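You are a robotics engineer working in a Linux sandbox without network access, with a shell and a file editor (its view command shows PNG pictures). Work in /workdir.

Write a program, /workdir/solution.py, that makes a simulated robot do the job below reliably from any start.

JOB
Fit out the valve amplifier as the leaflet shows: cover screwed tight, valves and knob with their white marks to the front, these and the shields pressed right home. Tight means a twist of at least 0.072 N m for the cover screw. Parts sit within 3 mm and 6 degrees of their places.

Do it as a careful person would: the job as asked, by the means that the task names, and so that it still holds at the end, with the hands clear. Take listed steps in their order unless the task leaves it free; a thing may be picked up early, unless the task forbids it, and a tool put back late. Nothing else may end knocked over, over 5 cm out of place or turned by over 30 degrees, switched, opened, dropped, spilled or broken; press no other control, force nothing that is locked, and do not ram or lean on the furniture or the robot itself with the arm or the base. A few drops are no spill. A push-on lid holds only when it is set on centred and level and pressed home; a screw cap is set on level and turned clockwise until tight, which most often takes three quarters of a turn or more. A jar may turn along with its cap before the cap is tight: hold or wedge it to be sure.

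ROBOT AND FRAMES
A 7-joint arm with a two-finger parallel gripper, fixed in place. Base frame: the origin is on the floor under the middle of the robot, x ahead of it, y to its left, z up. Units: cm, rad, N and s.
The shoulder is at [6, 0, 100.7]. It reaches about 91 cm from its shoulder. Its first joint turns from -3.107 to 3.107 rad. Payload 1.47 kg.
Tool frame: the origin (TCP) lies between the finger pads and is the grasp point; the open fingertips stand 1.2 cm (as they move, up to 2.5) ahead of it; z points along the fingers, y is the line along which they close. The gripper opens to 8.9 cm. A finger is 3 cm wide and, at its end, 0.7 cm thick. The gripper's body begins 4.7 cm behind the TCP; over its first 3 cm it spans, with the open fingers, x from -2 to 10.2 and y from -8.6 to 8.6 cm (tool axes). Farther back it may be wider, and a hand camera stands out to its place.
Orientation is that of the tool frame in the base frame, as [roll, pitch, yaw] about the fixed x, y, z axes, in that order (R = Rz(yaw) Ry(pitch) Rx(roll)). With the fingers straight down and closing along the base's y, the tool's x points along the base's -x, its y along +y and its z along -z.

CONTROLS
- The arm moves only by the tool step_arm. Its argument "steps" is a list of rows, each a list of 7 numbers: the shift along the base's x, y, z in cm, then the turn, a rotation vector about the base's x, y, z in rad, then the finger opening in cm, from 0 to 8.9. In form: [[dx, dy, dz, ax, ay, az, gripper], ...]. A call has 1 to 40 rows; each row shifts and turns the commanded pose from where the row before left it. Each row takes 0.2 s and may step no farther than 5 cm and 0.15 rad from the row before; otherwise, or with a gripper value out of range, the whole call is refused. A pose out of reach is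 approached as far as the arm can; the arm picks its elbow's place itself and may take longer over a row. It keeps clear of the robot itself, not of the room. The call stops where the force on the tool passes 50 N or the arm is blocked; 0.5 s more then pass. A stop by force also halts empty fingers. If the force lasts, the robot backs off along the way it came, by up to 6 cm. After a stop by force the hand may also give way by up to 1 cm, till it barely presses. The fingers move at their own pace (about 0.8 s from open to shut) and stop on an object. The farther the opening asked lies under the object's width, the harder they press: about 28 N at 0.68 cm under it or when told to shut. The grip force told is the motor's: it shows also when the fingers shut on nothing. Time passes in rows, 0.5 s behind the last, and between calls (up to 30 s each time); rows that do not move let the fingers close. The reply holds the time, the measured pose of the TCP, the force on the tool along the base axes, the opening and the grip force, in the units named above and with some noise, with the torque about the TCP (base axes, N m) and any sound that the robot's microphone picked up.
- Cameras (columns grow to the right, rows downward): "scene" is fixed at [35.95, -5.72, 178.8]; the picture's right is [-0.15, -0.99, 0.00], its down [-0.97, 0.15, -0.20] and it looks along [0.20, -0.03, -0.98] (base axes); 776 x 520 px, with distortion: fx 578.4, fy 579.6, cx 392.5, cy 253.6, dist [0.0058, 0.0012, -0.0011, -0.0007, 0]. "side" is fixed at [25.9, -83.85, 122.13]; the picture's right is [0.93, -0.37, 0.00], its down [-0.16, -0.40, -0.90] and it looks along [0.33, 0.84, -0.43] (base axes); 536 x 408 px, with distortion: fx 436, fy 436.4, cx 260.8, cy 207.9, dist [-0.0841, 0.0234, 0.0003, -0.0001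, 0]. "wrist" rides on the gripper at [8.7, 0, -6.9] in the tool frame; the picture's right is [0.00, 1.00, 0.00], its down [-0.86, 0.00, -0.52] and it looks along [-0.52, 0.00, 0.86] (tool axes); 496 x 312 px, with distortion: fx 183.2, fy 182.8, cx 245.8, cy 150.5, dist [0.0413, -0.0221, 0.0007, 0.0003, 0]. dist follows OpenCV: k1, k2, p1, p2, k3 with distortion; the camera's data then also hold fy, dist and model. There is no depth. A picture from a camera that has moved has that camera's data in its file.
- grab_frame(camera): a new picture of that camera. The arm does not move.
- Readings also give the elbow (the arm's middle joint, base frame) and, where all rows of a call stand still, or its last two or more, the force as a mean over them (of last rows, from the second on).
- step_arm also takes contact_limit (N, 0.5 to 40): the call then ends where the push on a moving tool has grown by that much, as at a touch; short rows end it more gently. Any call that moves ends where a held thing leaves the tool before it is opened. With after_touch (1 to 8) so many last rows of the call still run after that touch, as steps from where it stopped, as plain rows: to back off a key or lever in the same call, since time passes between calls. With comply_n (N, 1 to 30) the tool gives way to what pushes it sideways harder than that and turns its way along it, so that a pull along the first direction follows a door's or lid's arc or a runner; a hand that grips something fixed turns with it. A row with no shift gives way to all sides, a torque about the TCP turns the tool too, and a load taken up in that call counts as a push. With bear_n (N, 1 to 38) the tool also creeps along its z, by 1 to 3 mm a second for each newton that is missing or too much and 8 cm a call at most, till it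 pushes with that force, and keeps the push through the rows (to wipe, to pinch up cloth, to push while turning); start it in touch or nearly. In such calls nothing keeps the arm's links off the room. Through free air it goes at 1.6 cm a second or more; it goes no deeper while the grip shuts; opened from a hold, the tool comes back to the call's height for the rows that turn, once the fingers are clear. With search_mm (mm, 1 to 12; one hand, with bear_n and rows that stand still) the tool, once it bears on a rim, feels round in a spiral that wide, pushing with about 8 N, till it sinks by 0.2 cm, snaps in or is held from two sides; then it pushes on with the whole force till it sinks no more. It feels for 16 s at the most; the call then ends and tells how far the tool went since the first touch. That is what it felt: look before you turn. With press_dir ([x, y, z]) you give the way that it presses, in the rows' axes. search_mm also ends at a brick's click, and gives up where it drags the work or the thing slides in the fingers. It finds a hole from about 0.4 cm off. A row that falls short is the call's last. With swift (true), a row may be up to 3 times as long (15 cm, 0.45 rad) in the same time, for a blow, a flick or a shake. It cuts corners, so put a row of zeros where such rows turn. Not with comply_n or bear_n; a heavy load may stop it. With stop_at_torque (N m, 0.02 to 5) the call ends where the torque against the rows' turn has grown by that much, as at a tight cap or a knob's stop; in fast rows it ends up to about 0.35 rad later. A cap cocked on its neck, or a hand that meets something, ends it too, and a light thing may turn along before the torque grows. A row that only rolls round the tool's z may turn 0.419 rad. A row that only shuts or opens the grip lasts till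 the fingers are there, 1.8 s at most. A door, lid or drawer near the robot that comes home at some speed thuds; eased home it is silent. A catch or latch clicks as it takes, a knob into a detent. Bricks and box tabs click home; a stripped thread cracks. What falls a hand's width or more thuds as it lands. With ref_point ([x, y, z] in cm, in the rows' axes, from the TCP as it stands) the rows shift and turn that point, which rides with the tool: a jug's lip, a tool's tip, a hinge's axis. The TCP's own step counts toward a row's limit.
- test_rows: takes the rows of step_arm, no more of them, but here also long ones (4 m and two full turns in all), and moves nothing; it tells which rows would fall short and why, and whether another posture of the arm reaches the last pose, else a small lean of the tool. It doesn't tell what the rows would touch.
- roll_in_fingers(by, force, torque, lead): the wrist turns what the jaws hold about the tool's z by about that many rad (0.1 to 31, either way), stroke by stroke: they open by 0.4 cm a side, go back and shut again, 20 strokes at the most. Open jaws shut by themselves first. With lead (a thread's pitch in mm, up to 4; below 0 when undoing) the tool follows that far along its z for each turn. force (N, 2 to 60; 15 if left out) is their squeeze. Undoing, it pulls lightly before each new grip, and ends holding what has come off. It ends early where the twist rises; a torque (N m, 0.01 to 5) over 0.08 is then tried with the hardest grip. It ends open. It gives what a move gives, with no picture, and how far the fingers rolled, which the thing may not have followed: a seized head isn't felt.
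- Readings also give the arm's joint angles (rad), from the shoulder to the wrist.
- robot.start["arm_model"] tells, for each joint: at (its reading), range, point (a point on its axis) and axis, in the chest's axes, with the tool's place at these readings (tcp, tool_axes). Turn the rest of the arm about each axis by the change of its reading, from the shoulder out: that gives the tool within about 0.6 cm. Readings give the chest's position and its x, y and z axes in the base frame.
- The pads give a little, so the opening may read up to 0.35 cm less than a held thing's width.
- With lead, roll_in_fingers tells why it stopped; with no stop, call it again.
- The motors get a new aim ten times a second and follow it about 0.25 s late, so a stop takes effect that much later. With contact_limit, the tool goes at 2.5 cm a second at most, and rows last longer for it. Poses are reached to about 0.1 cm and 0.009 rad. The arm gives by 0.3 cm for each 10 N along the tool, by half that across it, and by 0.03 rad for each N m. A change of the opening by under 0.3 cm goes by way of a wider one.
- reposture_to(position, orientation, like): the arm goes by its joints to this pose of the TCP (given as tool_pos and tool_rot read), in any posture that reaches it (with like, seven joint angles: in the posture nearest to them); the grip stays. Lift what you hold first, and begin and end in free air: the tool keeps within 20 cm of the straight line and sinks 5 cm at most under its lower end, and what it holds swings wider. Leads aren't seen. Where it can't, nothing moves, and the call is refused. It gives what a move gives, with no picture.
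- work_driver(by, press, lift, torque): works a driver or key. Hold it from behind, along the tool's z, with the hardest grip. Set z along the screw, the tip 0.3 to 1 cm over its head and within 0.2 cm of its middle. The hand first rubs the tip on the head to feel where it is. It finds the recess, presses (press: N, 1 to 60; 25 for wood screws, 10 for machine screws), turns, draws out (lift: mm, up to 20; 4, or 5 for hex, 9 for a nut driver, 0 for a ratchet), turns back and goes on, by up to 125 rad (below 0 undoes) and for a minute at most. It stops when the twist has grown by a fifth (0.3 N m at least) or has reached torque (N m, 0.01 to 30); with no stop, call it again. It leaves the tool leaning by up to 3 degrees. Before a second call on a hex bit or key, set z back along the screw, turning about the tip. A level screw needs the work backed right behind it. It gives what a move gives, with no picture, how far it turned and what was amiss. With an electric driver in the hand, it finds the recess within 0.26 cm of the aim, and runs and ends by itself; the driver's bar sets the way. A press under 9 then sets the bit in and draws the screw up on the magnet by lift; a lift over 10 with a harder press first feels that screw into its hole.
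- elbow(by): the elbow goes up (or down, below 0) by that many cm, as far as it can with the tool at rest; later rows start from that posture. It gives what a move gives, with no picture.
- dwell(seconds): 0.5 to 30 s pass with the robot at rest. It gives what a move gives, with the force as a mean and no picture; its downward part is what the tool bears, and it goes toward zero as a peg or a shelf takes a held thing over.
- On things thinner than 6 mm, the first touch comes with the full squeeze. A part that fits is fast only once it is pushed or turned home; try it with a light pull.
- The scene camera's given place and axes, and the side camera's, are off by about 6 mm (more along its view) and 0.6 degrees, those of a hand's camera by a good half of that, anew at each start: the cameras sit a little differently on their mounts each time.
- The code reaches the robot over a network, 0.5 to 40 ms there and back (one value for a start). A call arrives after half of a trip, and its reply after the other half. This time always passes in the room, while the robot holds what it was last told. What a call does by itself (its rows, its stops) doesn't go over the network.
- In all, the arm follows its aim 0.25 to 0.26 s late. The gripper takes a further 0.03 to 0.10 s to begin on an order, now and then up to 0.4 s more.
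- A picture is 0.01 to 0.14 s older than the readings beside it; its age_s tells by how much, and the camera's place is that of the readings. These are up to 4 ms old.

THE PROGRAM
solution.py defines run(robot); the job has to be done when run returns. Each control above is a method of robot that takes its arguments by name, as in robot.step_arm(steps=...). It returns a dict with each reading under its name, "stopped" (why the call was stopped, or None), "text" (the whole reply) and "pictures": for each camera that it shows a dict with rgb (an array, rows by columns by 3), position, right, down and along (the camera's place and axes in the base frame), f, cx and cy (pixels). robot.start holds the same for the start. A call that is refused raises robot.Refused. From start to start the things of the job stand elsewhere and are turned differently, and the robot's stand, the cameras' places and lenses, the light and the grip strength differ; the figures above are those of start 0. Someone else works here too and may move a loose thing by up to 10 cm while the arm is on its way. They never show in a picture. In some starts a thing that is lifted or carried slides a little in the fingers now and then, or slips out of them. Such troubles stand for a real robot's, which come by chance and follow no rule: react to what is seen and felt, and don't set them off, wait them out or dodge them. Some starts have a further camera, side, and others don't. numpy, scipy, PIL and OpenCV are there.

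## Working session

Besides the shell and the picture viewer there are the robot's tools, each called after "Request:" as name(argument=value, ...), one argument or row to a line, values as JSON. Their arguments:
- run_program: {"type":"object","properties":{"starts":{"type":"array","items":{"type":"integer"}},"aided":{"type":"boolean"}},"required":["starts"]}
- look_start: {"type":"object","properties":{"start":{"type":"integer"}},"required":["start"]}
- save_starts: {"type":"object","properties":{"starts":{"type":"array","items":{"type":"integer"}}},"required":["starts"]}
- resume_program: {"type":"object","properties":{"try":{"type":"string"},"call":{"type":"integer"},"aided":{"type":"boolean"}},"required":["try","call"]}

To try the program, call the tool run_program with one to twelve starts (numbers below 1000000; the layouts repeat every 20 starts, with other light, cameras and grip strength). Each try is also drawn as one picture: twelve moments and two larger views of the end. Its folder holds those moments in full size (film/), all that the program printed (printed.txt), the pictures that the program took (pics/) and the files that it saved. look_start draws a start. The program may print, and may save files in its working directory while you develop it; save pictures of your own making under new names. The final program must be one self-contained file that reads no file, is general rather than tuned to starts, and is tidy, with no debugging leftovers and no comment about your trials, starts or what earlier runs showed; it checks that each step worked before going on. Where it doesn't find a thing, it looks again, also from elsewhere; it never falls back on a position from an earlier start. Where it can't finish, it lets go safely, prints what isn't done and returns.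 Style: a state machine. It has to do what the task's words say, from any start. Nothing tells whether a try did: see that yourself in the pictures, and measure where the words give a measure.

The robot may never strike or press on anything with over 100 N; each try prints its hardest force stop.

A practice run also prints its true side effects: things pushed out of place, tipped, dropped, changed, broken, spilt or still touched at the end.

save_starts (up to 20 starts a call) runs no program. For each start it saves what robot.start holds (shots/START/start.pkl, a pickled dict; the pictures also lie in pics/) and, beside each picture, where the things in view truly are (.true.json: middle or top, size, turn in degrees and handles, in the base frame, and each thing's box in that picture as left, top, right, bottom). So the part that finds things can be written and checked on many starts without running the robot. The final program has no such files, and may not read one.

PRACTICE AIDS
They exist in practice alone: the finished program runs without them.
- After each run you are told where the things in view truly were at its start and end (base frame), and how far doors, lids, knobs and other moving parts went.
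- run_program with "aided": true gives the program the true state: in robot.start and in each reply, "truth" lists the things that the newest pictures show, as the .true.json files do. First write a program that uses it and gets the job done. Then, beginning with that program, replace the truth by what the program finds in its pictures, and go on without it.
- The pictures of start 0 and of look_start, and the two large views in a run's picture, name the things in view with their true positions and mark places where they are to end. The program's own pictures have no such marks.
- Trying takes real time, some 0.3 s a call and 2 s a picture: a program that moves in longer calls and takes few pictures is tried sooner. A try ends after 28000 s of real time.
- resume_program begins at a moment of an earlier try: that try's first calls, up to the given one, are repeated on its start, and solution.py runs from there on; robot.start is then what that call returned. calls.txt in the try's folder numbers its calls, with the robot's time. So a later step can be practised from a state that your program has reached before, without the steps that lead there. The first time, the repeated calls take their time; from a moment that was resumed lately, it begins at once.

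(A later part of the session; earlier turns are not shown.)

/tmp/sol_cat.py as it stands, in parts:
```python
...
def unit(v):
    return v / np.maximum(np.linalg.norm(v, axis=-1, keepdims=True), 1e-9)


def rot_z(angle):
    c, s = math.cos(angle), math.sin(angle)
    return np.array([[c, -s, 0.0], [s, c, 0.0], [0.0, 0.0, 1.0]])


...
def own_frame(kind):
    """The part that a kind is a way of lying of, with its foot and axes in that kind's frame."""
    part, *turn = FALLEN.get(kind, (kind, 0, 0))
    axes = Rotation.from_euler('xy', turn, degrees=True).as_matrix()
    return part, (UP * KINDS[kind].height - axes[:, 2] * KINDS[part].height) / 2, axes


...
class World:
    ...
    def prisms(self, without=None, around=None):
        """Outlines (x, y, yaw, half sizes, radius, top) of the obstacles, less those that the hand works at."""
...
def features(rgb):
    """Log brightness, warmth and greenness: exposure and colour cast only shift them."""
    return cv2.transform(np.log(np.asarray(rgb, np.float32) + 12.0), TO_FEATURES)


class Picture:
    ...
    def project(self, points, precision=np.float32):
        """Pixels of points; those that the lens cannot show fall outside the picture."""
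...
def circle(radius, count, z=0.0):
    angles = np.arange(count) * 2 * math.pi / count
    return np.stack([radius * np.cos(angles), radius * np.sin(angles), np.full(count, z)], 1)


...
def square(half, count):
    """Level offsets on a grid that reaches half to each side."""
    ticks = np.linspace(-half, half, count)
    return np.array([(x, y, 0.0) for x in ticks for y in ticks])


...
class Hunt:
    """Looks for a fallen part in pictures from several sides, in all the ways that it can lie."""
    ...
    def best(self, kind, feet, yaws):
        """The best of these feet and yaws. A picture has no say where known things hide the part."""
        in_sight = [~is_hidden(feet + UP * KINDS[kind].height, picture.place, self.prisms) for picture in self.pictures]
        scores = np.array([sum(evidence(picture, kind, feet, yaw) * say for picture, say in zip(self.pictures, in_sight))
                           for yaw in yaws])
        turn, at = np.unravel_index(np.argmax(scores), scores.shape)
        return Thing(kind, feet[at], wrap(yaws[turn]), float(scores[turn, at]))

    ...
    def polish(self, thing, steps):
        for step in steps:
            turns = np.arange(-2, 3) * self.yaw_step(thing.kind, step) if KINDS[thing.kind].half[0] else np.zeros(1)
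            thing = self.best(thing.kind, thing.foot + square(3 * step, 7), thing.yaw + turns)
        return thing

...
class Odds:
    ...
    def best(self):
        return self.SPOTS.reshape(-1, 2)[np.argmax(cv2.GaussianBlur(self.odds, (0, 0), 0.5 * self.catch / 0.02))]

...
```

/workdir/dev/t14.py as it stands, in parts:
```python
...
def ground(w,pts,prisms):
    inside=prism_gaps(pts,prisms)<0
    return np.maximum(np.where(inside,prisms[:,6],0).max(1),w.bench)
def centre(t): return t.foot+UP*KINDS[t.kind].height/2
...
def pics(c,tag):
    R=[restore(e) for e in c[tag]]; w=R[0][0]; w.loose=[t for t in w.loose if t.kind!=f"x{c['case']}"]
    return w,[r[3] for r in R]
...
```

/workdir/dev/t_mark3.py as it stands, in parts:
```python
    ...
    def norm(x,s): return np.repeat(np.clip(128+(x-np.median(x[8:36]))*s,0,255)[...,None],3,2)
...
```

View /workdir/v/a.png

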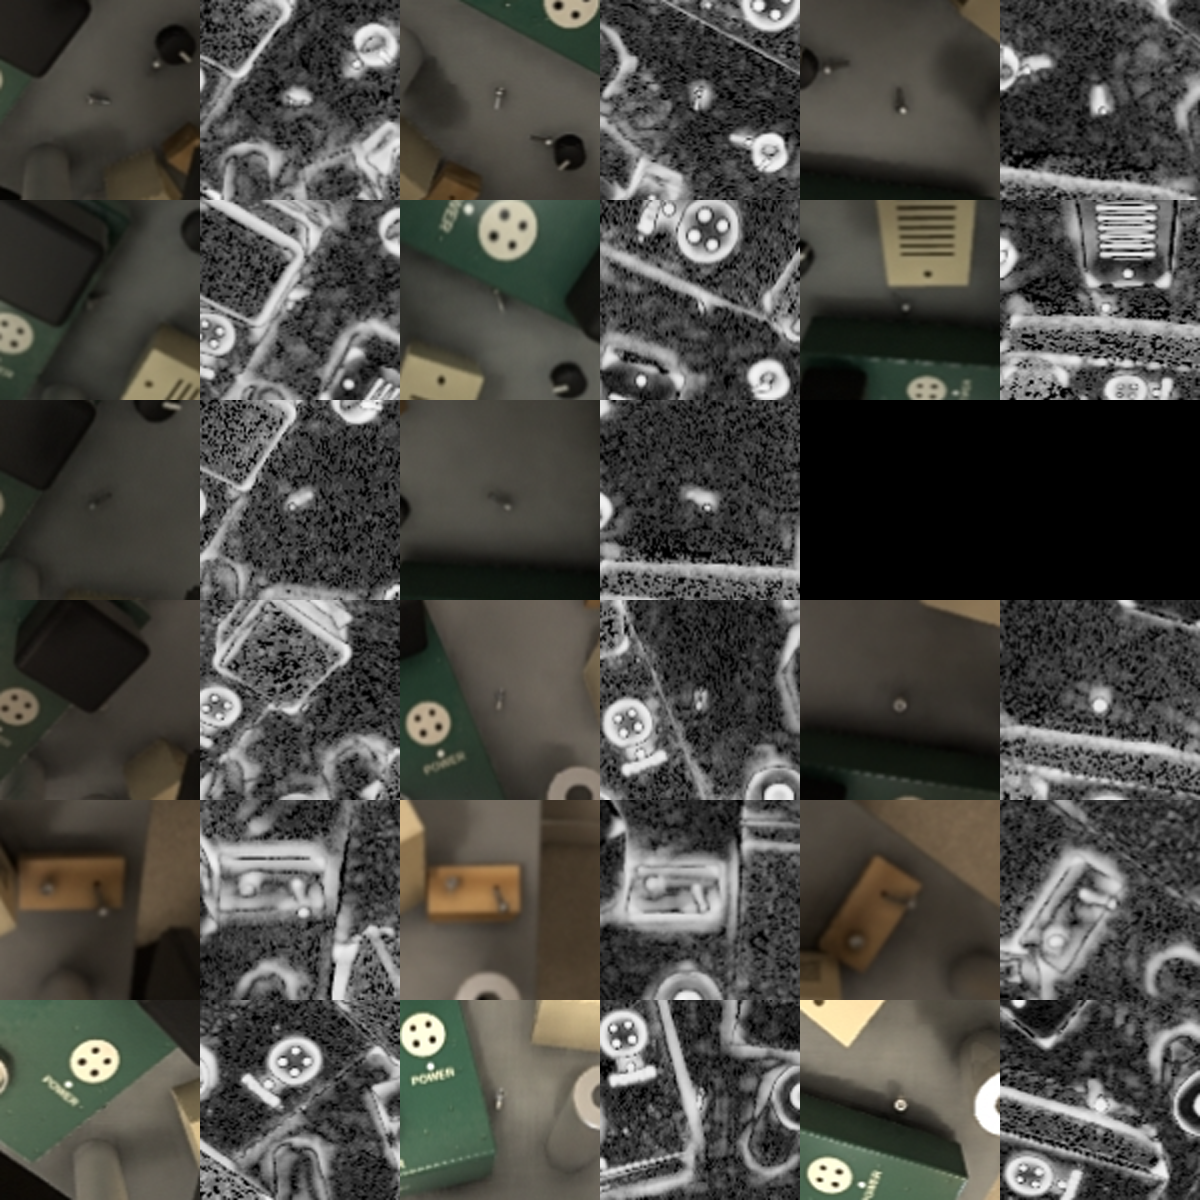

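```bash
cd /workdir && cat > dev/t16.py <<'EOF'
__name__='x'; exec(open('dev/t14.py').read())
edge_evidence=evidence
OPT=dict(k=1.2,sat=0.08,ring=0.9,sur=1.0,bright=0.0)
for a in sys.argv[2:]: k,v=a.split('='); OPT[k]=float(v)
def specks(P,dist):
    if not hasattr(P,'specks'):
        sm=cv2.GaussianBlur(P.rgb,(0,0),0.6); res=features(sm)-features(cv2.medianBlur(sm,2*round(OPT['k']*183/dist)+1))
        odd=np.linalg.norm(res*np.float32([1,0.7,0.4]),axis=2); odd=odd**2/(odd**2+OPT['sat']**2); b=np.maximum(res[...,0],0); b=b/(b+0.15)
        P.specks=np.dstack([odd,b])
    return P.specks
def evidence(P,kind,feet,yaw):
    _,foot,axes=own_frame(kind); R=rot_z(yaw); foot=R@foot; axis=R@axes[:,2]; mid=feet.mean(0)
    sight=unit(mid+foot+axis-P.place); side=unit(np.cross(sight,axis)); up=np.cross(side,sight); L=axis@up
    head=foot+1.8*axis; ring=circle(1.0,10)[:,:2]@[up,side]
    shank=foot+np.outer([0.2,0.5,0.8,1.1],axis)
    heads=np.r_[[head],head+0.25*ring[::2]]
    sur=np.r_[head+OPT['ring']*ring[[0,1,2,3,7,8,9]],shank[[0,2]]+(OPT['ring']-0.2)*side,shank[[0,2]]-(OPT['ring']-0.2)*side,foot-(OPT['ring']-0.3)*up+np.outer([-0.4,0,0.4],side)]
    pts=feet[:,None]+np.r_[heads,shank,sur]; px=P.project(pts); v=cv2.remap(specks(P,P.dist_),px,None,cv2.INTER_LINEAR); ok=cv2.remap(P.free,px,None,cv2.INTER_NEAREST).all(1)
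    h,s,o=v[:,:6,0].mean(1),v[:,6:10,0].mean(1),v[:,10:,0].mean(1)
    return ok*(0.5*h+0.5*s-OPT['sur']*o+OPT['bright']*(v[:,:6,1].mean(1)-v[:,10:,1].mean(1))-0.1)*10
if True:
  ranks=[]
  for c in cases:
    if c['kind']!='screw' or not c['near']: continue
    t0=time.time(); w,Ps=pics(c,'far'); prisms=w.prisms(); H=Hunt(Ps,prisms); true=np.array(c['true']['centre'])
    for P in Ps: P.dist_=np.linalg.norm(P.place-c['lost'])
    step=0.25; G=[]
    for tile in c['lost']+square(7,3):
        feet=tile+square(3.5-step/2,round(7/step)); feet[:,2]=ground(w,feet,prisms)
        for part in np.array_split(feet,2):
            G+=[H.best('screw',part,[0.0]),H.best('lying screw',part,np.arange(0,6.28,0.3))]
    t1=time.time(); G.sort(key=lambda t:-t.score)
    G=[H.polish(g,(step/2,step/5)) for g in G[:12]]; G.sort(key=lambda t:-t.score)
    D=[]
    for g in G:
        if all(math.dist(centre(g),centre(d))>1.2 for d in D): D.append(g)
    G=D
    good=[i for i,g in enumerate(G) if math.dist(centre(g),true)<0.8]; bad=[g for g in G if math.dist(centre(g),true)>1.5]
    ranks.append(good[0] if good else 9)
    if sys.argv[1]=='v': print(c['run'],c['case'],'tilt',c['true']['tilt'],'rank',good[:1],(G[good[0]].kind,round(G[good[0]].score,1),(centre(G[good[0]])-true).round(1)) if good else '','false',bad and (bad[0].kind,round(bad[0].score,1),((centre(bad[0])-w.chassis.foot)@rot_z(w.chassis.yaw)).round(1)),f'{t1-t0:.1f}+{time.time()-t1:.1f}s',flush=True)
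  print(sys.argv[2:],ranks)
EOF
(python3 dev/t16.py v > /tmp/o1 2>&1 & python3 dev/t16.py q bright=0.5 > /tmp/o2 2>&1; wait); cat /tmp/o1 /tmp/o2
```

```text
170 1 tilt 81 rank [4] ('lying screw', 10.2, array([ 0.4,  0. , -0.1])) false ('lying screw', 14.9, array([ -1.1, -12.9,   6.1])) 1.2+0.1s
170 2 tilt 81 rank [0] ('lying screw', 17.4, array([ 0.3,  0.1, -0.1])) false ('lying screw', 16.5, array([  0.3, -12.8,   6.1])) 1.1+0.1s
171 1 tilt 81 rank []  false ('lying screw', 15.4, array([-3.7, 11.6,  6.1])) 1.1+0.1s
171 2 tilt 0 rank []  false ('lying screw', 15.3, array([-3.6, 11.3,  6.1])) 1.1+0.1s
172 1 tilt 81 rank []  false ('lying screw', 16.1, array([  0.3, -12.9,   6.1])) 1.1+0.1s
173 1 tilt 0 rank []  false ('lying screw', 10.8, array([ 10.5, -20.1,   2.1])) 1.2+0.1s
173 2 tilt 81 rank [4] ('lying screw', 10.1, array([-0.2,  0.1,  0.2])) false ('lying screw', 10.9, array([  1. , -11.7,   6.1])) 0.8+0.1s
174 1 tilt 81 rank []  false ('lying screw', 14.1, array([  0.3, -10.7,   6.1])) 1.2+0.1s
174 2 tilt 0 rank []  false ('lying screw', 17.7, array([ -3.3, -12.3,   6.1])) 1.2+0.1s
175 1 tilt 81 rank [1] ('lying screw', 10.9, array([-0.1, -0. ,  0. ])) false ('screw', 11.5, array([  3.2, -15.3,   1. ])) 1.2+0.1s
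175 2 tilt 0 rank [5] ('screw', 10.1, array([-0.3,  0.2,  0. ])) false ('lying screw', 15.5, array([ -3.4, -11.1,   6.1])) 1.2+0.1s
176 1 tilt 81 rank []  false ('lying screw', 17.8, array([ -3.5, -11.9,   6.1])) 1.2+0.1s
176 2 tilt 0 rank []  false ('lying screw', 17.3, array([ -3.4, -11.5,   6.1])) 1.2+0.1s
177 1 tilt 81 rank [3] ('lying screw', 10.0, array([ 0.1,  0. , -0. ])) false ('lying screw', 10.7, array([ -1.8, -36. ,   8.4])) 1.3+0.1s
178 1 tilt 81 rank []  false ('lying screw', 11.7, array([  3.3, -22.5,   5.5])) 1.3+0.1s
178 2 tilt 0 rank [9] ('lying screw', 7.8, array([ 0.3,  0.1, -0.7])) false ('lying screw', 18.1, array([ -3.6, -12.3,   6.1])) 1.4+0.1s
179 1 tilt 0 rank []  false ('lying screw', 12.2, array([ -3.5, -11. ,   6.1])) 0.9+0.1s
179 2 tilt 0 rank []  false ('lying screw', 13.6, array([  0.1, -13.1,   6.1])) 1.3+0.1s
[] [4, 0, 9, 9, 9, 9, 4, 9, 9, 1, 5, 9, 9, 3, 9, 9, 9, 9]
['bright=0.5'] [2, 2, 9, 6, 9, 9, 4, 5, 9, 0, 6, 9, 9, 9, 0, 7, 9, 5]
```

```bash
cd /workdir; wc -l src/*; cat src/a_head.py
```

```text
   243 src/a_head.py
   386 src/b_plan.py
   237 src/c_see.py
   342 src/d_fit.py
   251 src/e_arm.py
   581 src/f_job.py
  2040 total
"""Fit out the valve amplifier: cover, two screws, knob, rectifier, driver valves, shields, power valves.

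Units are cm, rad and N, in the robot's base frame. A hand pose is (x, y, z, yaw, tilt): the hand's camera
stands out toward yaw, and a positive tilt swings the fingers toward the camera's side. The chassis frame
has u toward its back and v toward its left; its front is -u.
"""
import itertools
import math
from dataclasses import dataclass, replace
from enum import Enum, auto

import cv2
import numpy as np
from scipy.optimize import least_squares
from scipy.spatial.transform import Rotation

# ---------------------------------------------------------------------------------------------------- the kit

BENCH_Z = 73.0          # nominal height of the bench; the chassis fit measures it
DECK = 5.8              # top of the chassis over the bench
POST = 5.0              # top of the cover's posts over the deck
PIN = 1.5               # length of a valve's pins
SCREW_TWIST = 0.1       # N m at which the screwdriver is stopped, well over the 0.072 that counts as tight
GIVE = 0.03             # cm that the arm gives for each N along the tool
CAMERA_IN_TOOL = np.array([8.673, -0.008, -6.957])
DOWN = np.array([0.0, 0.0, -1.0])
UP = -DOWN


@dataclass(frozen=True)
class Kind:
    """Shape of a thing: an upright box with rounded corners, which is a cylinder when half is (0, 0)."""
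    half: tuple
    radius: float
    height: float
    grip_at: float = 0.0    # height of the TCP over the thing's foot while it is held

    @property
    def width(self):
        return 2 * (self.half[1] + self.radius)


KINDS = {
    'chassis': Kind((10.0, 15.0), 0.0, DECK),
    'rack': Kind((10.5, 6.0), 0.0, 2.6),
    'block': Kind((3.6, 1.8), 0.0, 2.4),
    'stand': Kind((5.25, 3.5), 0.2, 7.0),
    'other stand': Kind((5.25, 3.5), 0.2, 7.0),
    'tool': Kind((1.7, 1.7), 0.4, 22.0, 18.4),      # the blue electric screwdriver that the leaflet shows
    'other tool': Kind((1.7, 1.7), 0.6, 22.0),      # the yellow one of the kit next door
    'cover': Kind((5.0, 2.8), 0.0, 5.2, 4.2),
    'screw': Kind((0.0, 0.0), 0.45, 2.0, 4.0),
    'knob': Kind((0.0, 0.0), 1.4, 1.8, 2.85),
    'rectifier': Kind((0.0, 0.0), 1.8, 10.9, 8.2),
    'driver': Kind((0.0, 0.0), 1.5, 9.0, 6.6),
    'shield': Kind((0.0, 0.0), 2.1, 8.1, 7.0),
    'power': Kind((0.0, 0.0), 2.3, 12.7, 9.2),
    # Parts that have fallen over count as kinds of their own; grip_at is the highest level that the pads can pinch.
    'lying screw': Kind((1.0, 0.45), 0.0, 0.64),
    'lying knob': Kind((0.9, 1.4), 0.0, 2.7, 1.35),
    'upturned knob': Kind((0.0, 0.0), 1.4, 1.8, 1.8),
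    'lying shield': Kind((4.05, 2.1), 0.0, 4.2, 2.1),
    'upturned shield': Kind((0.0, 0.0), 2.1, 8.1, 8.1),
    'cover on end': Kind((2.6, 2.8), 0.0, 10.0, 10.0),
    'cover on its side': Kind((5.0, 2.6), 0.0, 5.6, 5.6),
    'upturned cover': Kind((5.0, 2.8), 0.0, 5.2, 5.2),
}
# Which part that is, and how it is turned about x and y, in degrees. A quarter turn about y brings it nearer to upright.
FALLEN = {'lying screw': ('screw', 0, -81), 'lying knob': ('knob', 0, -88), 'upturned knob': ('knob', 0, 180),
          'lying shield': ('shield', 0, -90), 'upturned shield': ('shield', 0, 180), 'cover on end': ('cover', 0, -90),
          'cover on its side': ('cover', 90, 0), 'upturned cover': ('cover', 0, 180)}
VALVES = ('rectifier', 'driver', 'power')
MARKED = VALVES + ('knob',)
# What a holder is stocked with: kind, u, v and height of its foot in the holder's frame.
HOLES = {'rack': (('rectifier', 4.0, -3.6, 1.1), ('driver', -4.0, -3.6, 1.1), ('driver', -8.0, 3.6, 1.1),
                  ('power', 0.0, 3.6, 1.1), ('power', 8.0, 3.6, 1.1)),
         'block': (('screw', -1.8, 0.0, 1.6), ('screw', 1.8, 0.0, 1.6)),
         'stand': (('tool', 0.0, 0.0, 0.6),), 'other stand': (('other tool', 0.0, 0.0, 0.6),)}
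HOLDER = {kind: holder for holder, holes in HOLES.items() for kind, *_ in holes}
SUNK = {kind: KINDS[holder].height - foot for holder, holes in HOLES.items() for kind, _, _, foot in holes}
# What stands on the bare chassis: u, v, half sizes, radius, height over the deck.
FIXTURES = ((6.6, 11.8, 3.0, 3.0, 0.0, 5.2), (6.6, -11.8, 3.0, 3.0, 0.0, 5.2), (6.6, 0.0, 2.4, 4.5, 0.0, POST),
            (-6.0, 6.8, 0.0, 0.0, 1.9, 1.3), (-6.0, -6.8, 0.0, 0.0, 1.9, 1.3), (-6.6, 0.0, 0.0, 0.0, 0.3, 1.5))


@dataclass(frozen=True)
class Place:
    """Where a part belongs. Heights are those of the part's foot over the deck."""
    name: str
    kind: str
    u: float
    v: float
    home: float             # when it is fitted
    meet: float             # where it first meets its counterpart
    clear: float            # where it passes over all that stands at the place

    @property
    def turn(self):
        """Yaw of the fitted part in the chassis frame; None where any will do."""
        return math.pi if self.kind in MARKED else math.pi / 2 if self.kind == 'cover' else None


PLACES = (
    Place('cover', 'cover', 6.6, 0.0, 0.0, 0.0, POST),
    Place('right screw', 'screw', 6.6, -3.9, 4.1, 5.2, 5.2),
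    Place('left screw', 'screw', 6.6, 3.9, 4.1, 5.2, 5.2),
    Place('knob', 'knob', -6.6, 0.0, 0.2, 1.5, 1.5),
    Place('rectifier', 'rectifier', -0.2, 0.0, -PIN, 0.0, 0.0),
    Place('right driver valve', 'driver', -6.0, -6.8, -PIN, 0.0, 1.3),
    Place('left driver valve', 'driver', -6.0, 6.8, -PIN, 0.0, 1.3),
    Place('right shield', 'shield', -6.0, -6.8, 0.0, 1.3, 7.6),
    Place('left shield', 'shield', -6.0, 6.8, 0.0, 1.3, 7.6),
    Place('right power valve', 'power', -0.4, -11.8, -PIN, 0.0, 0.0),
    Place('left power valve', 'power', -0.4, 11.8, -PIN, 0.0, 0.0),
)
# Where the screwdriver's tip works.
HEADS = tuple(replace(place, kind='tool', home=5.42, meet=5.92, clear=6.1) for place in PLACES if place.kind == 'screw')


def way_back(name, kind):
    """The place of a part that goes back to where it stood; heights count from its foot there."""
    return Place(name, kind, 0.0, 0.0, 0.0, SUNK.get(kind, 0.0), SUNK.get(kind, 0.0))


STEPS = (*(('fit', place) for place in PLACES[:3]), *(('tighten', head) for head in HEADS),
         ('put back', way_back('screwdriver', 'tool')), *(('fit', place) for place in PLACES[3:]))


@dataclass(eq=False)
class Thing:
    """A thing on the bench. The yaw of a knob or a valve is the direction of its white mark."""
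    kind: str
    foot: np.ndarray
    yaw: float = 0.0
    score: float = 0.0
    hole: tuple = None      # the holder's kind and the hole's number, for what stands in a holder

    def is_like(self, other):
        return other is not None and self.kind == other.kind and math.dist(self.foot, other.foot) < 1.7

    def point(self, u, v, w=0.0):
        return self.foot + rot_z(self.yaw) @ [u, v, w]

    def prism(self):
        shape = KINDS[self.kind]
        return *self.foot[:2], self.yaw, *shape.half, shape.radius, self.foot[2] + shape.height


class Trouble(Exception):
    """A step did not work; the state machine decides what follows."""


# --------------------------------------------------------------------------------------------------- geometry

def wrap(angle):
    return (angle + math.pi) % (2 * math.pi) - math.pi


def unit(v):
    return v / np.maximum(np.linalg.norm(v, axis=-1, keepdims=True), 1e-9)


def rot_z(angle):
    c, s = math.cos(angle), math.sin(angle)
    return np.array([[c, -s, 0.0], [s, c, 0.0], [0.0, 0.0, 1.0]])


def tool_axes(yaw, tilt):
    """Rotation matrices of the tool for one or many yaws and tilts."""
    yaw, tilt = np.broadcast_arrays(np.asarray(yaw, float), np.asarray(tilt, float))
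    cy, sy, ct, st = np.cos(yaw), np.sin(yaw), np.cos(tilt), np.sin(tilt)
    return np.stack([np.stack([cy * ct, sy, cy * st], -1), np.stack([sy * ct, -cy, sy * st], -1),
                     np.stack([st, 0 * st, -ct], -1)], -2)


def own_frame(kind):
    """The part that a kind is a way of lying of, with its foot and axes in that kind's frame."""
    part, *turn = FALLEN.get(kind, (kind, 0, 0))
    axes = Rotation.from_euler('xy', turn, degrees=True).as_matrix()
    return part, (UP * KINDS[kind].height - axes[:, 2] * KINDS[part].height) / 2, axes


def shifted(pose, shift):
    return np.r_[pose[:3] + shift, pose[3:]]


@dataclass
class Hold:
    """How a part sits in the fingers."""
    kind: str
    foot: np.ndarray        # the part's foot in the tool frame
    lean: float             # the tool's tilt at which the part is upright
    spin: float             # the part's yaw less the tool's

    @classmethod
    def planned(cls, kind, lean, spin, aside=0.0, higher=0.0):
        """The hold that keeps the fingertips' lower corner off whatever the part stands on."""
        shape, inward = KINDS[kind], tool_axes(0.0, lean).T
        if kind == 'screw':
            return cls(kind, np.array([-0.7 * np.sign(lean), 0.0, 2.5]) + inward @ DOWN * 1.5, lean, spin)
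        if kind == 'knob':
            rise = 0.35 + higher + abs(math.sin(lean)) * (1.5 + aside * np.sign(lean))
            return cls(kind, np.array([aside, 0.0, 2.5]) + inward @ DOWN * rise, lean, spin)
        return cls(kind, inward @ [aside, 0.0, -shape.grip_at - higher], lean, spin)

    def pose(self, foot, yaw):
        """The hand pose that has the part upright, with this foot and yaw."""
        turn = yaw - self.spin
        return np.r_[foot - tool_axes(turn, self.lean) @ self.foot, turn, self.lean]

    def moved(self, before, after):
        """This hold, shifted and tilted as the one before is into the one after."""
        return replace(self, foot=self.foot + after.foot - before.foot, lean=self.lean + after.lean - before.lean)

    def top(self):
        """The middle of the part's top in the tool frame."""
        return self.foot + self.axes()[:, 2] * KINDS[self.kind].height

    def bite(self):
        """How much of the part's height lies between the pads."""
        return KINDS[self.kind].height - (self.foot[2] - 2.5) / math.cos(self.lean)

    def axes(self):
        """The part's axes in the tool frame."""
        return tool_axes(0.0, self.lean).T @ rot_z(self.spin)

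    def hidden_ahead(self, height):
        """How far ahead of the part a holder must stand, that far below it, to show past the part's top."""
        shape = KINDS[self.kind]
        ahead, _, below = tool_axes(0.0, self.lean) @ (self.top() - CAMERA_IN_TOOL) * (1, 1, -1)
        return max(12.0 + (ahead + shape.width / 2) / max(below, 1.0) * (shape.height + height - 7.0), 9.0)

    def spheres(self):
        shape = KINDS[self.kind]
        if self.kind == 'cover':
            own = [(x, y, 1.4, 1.8) for x in (-3.7, -1.2, 1.2, 3.7) for y in (-1.5, 1.5)]
        elif self.kind == 'tool':
            own = [(0.0, 0.0, z, 0.5) for z in (0.5, 2.0, 4.0, 6.0)] + [(0.0, 0.0, z, 2.6) for z in (10.0, 13.0, 16.0, 19.0, 20.5)]
        else:
            r = min(shape.radius, 1.2)
            own = [(0.0, 0.0, r, r)] + [(0.0, 0.0, z, shape.radius) for z in np.arange(3.0, shape.height - 1, 2.0)]
        own = np.array(own)
        return np.c_[own[:, :3] @ self.axes().T + self.foot, own[:, 3]]
```

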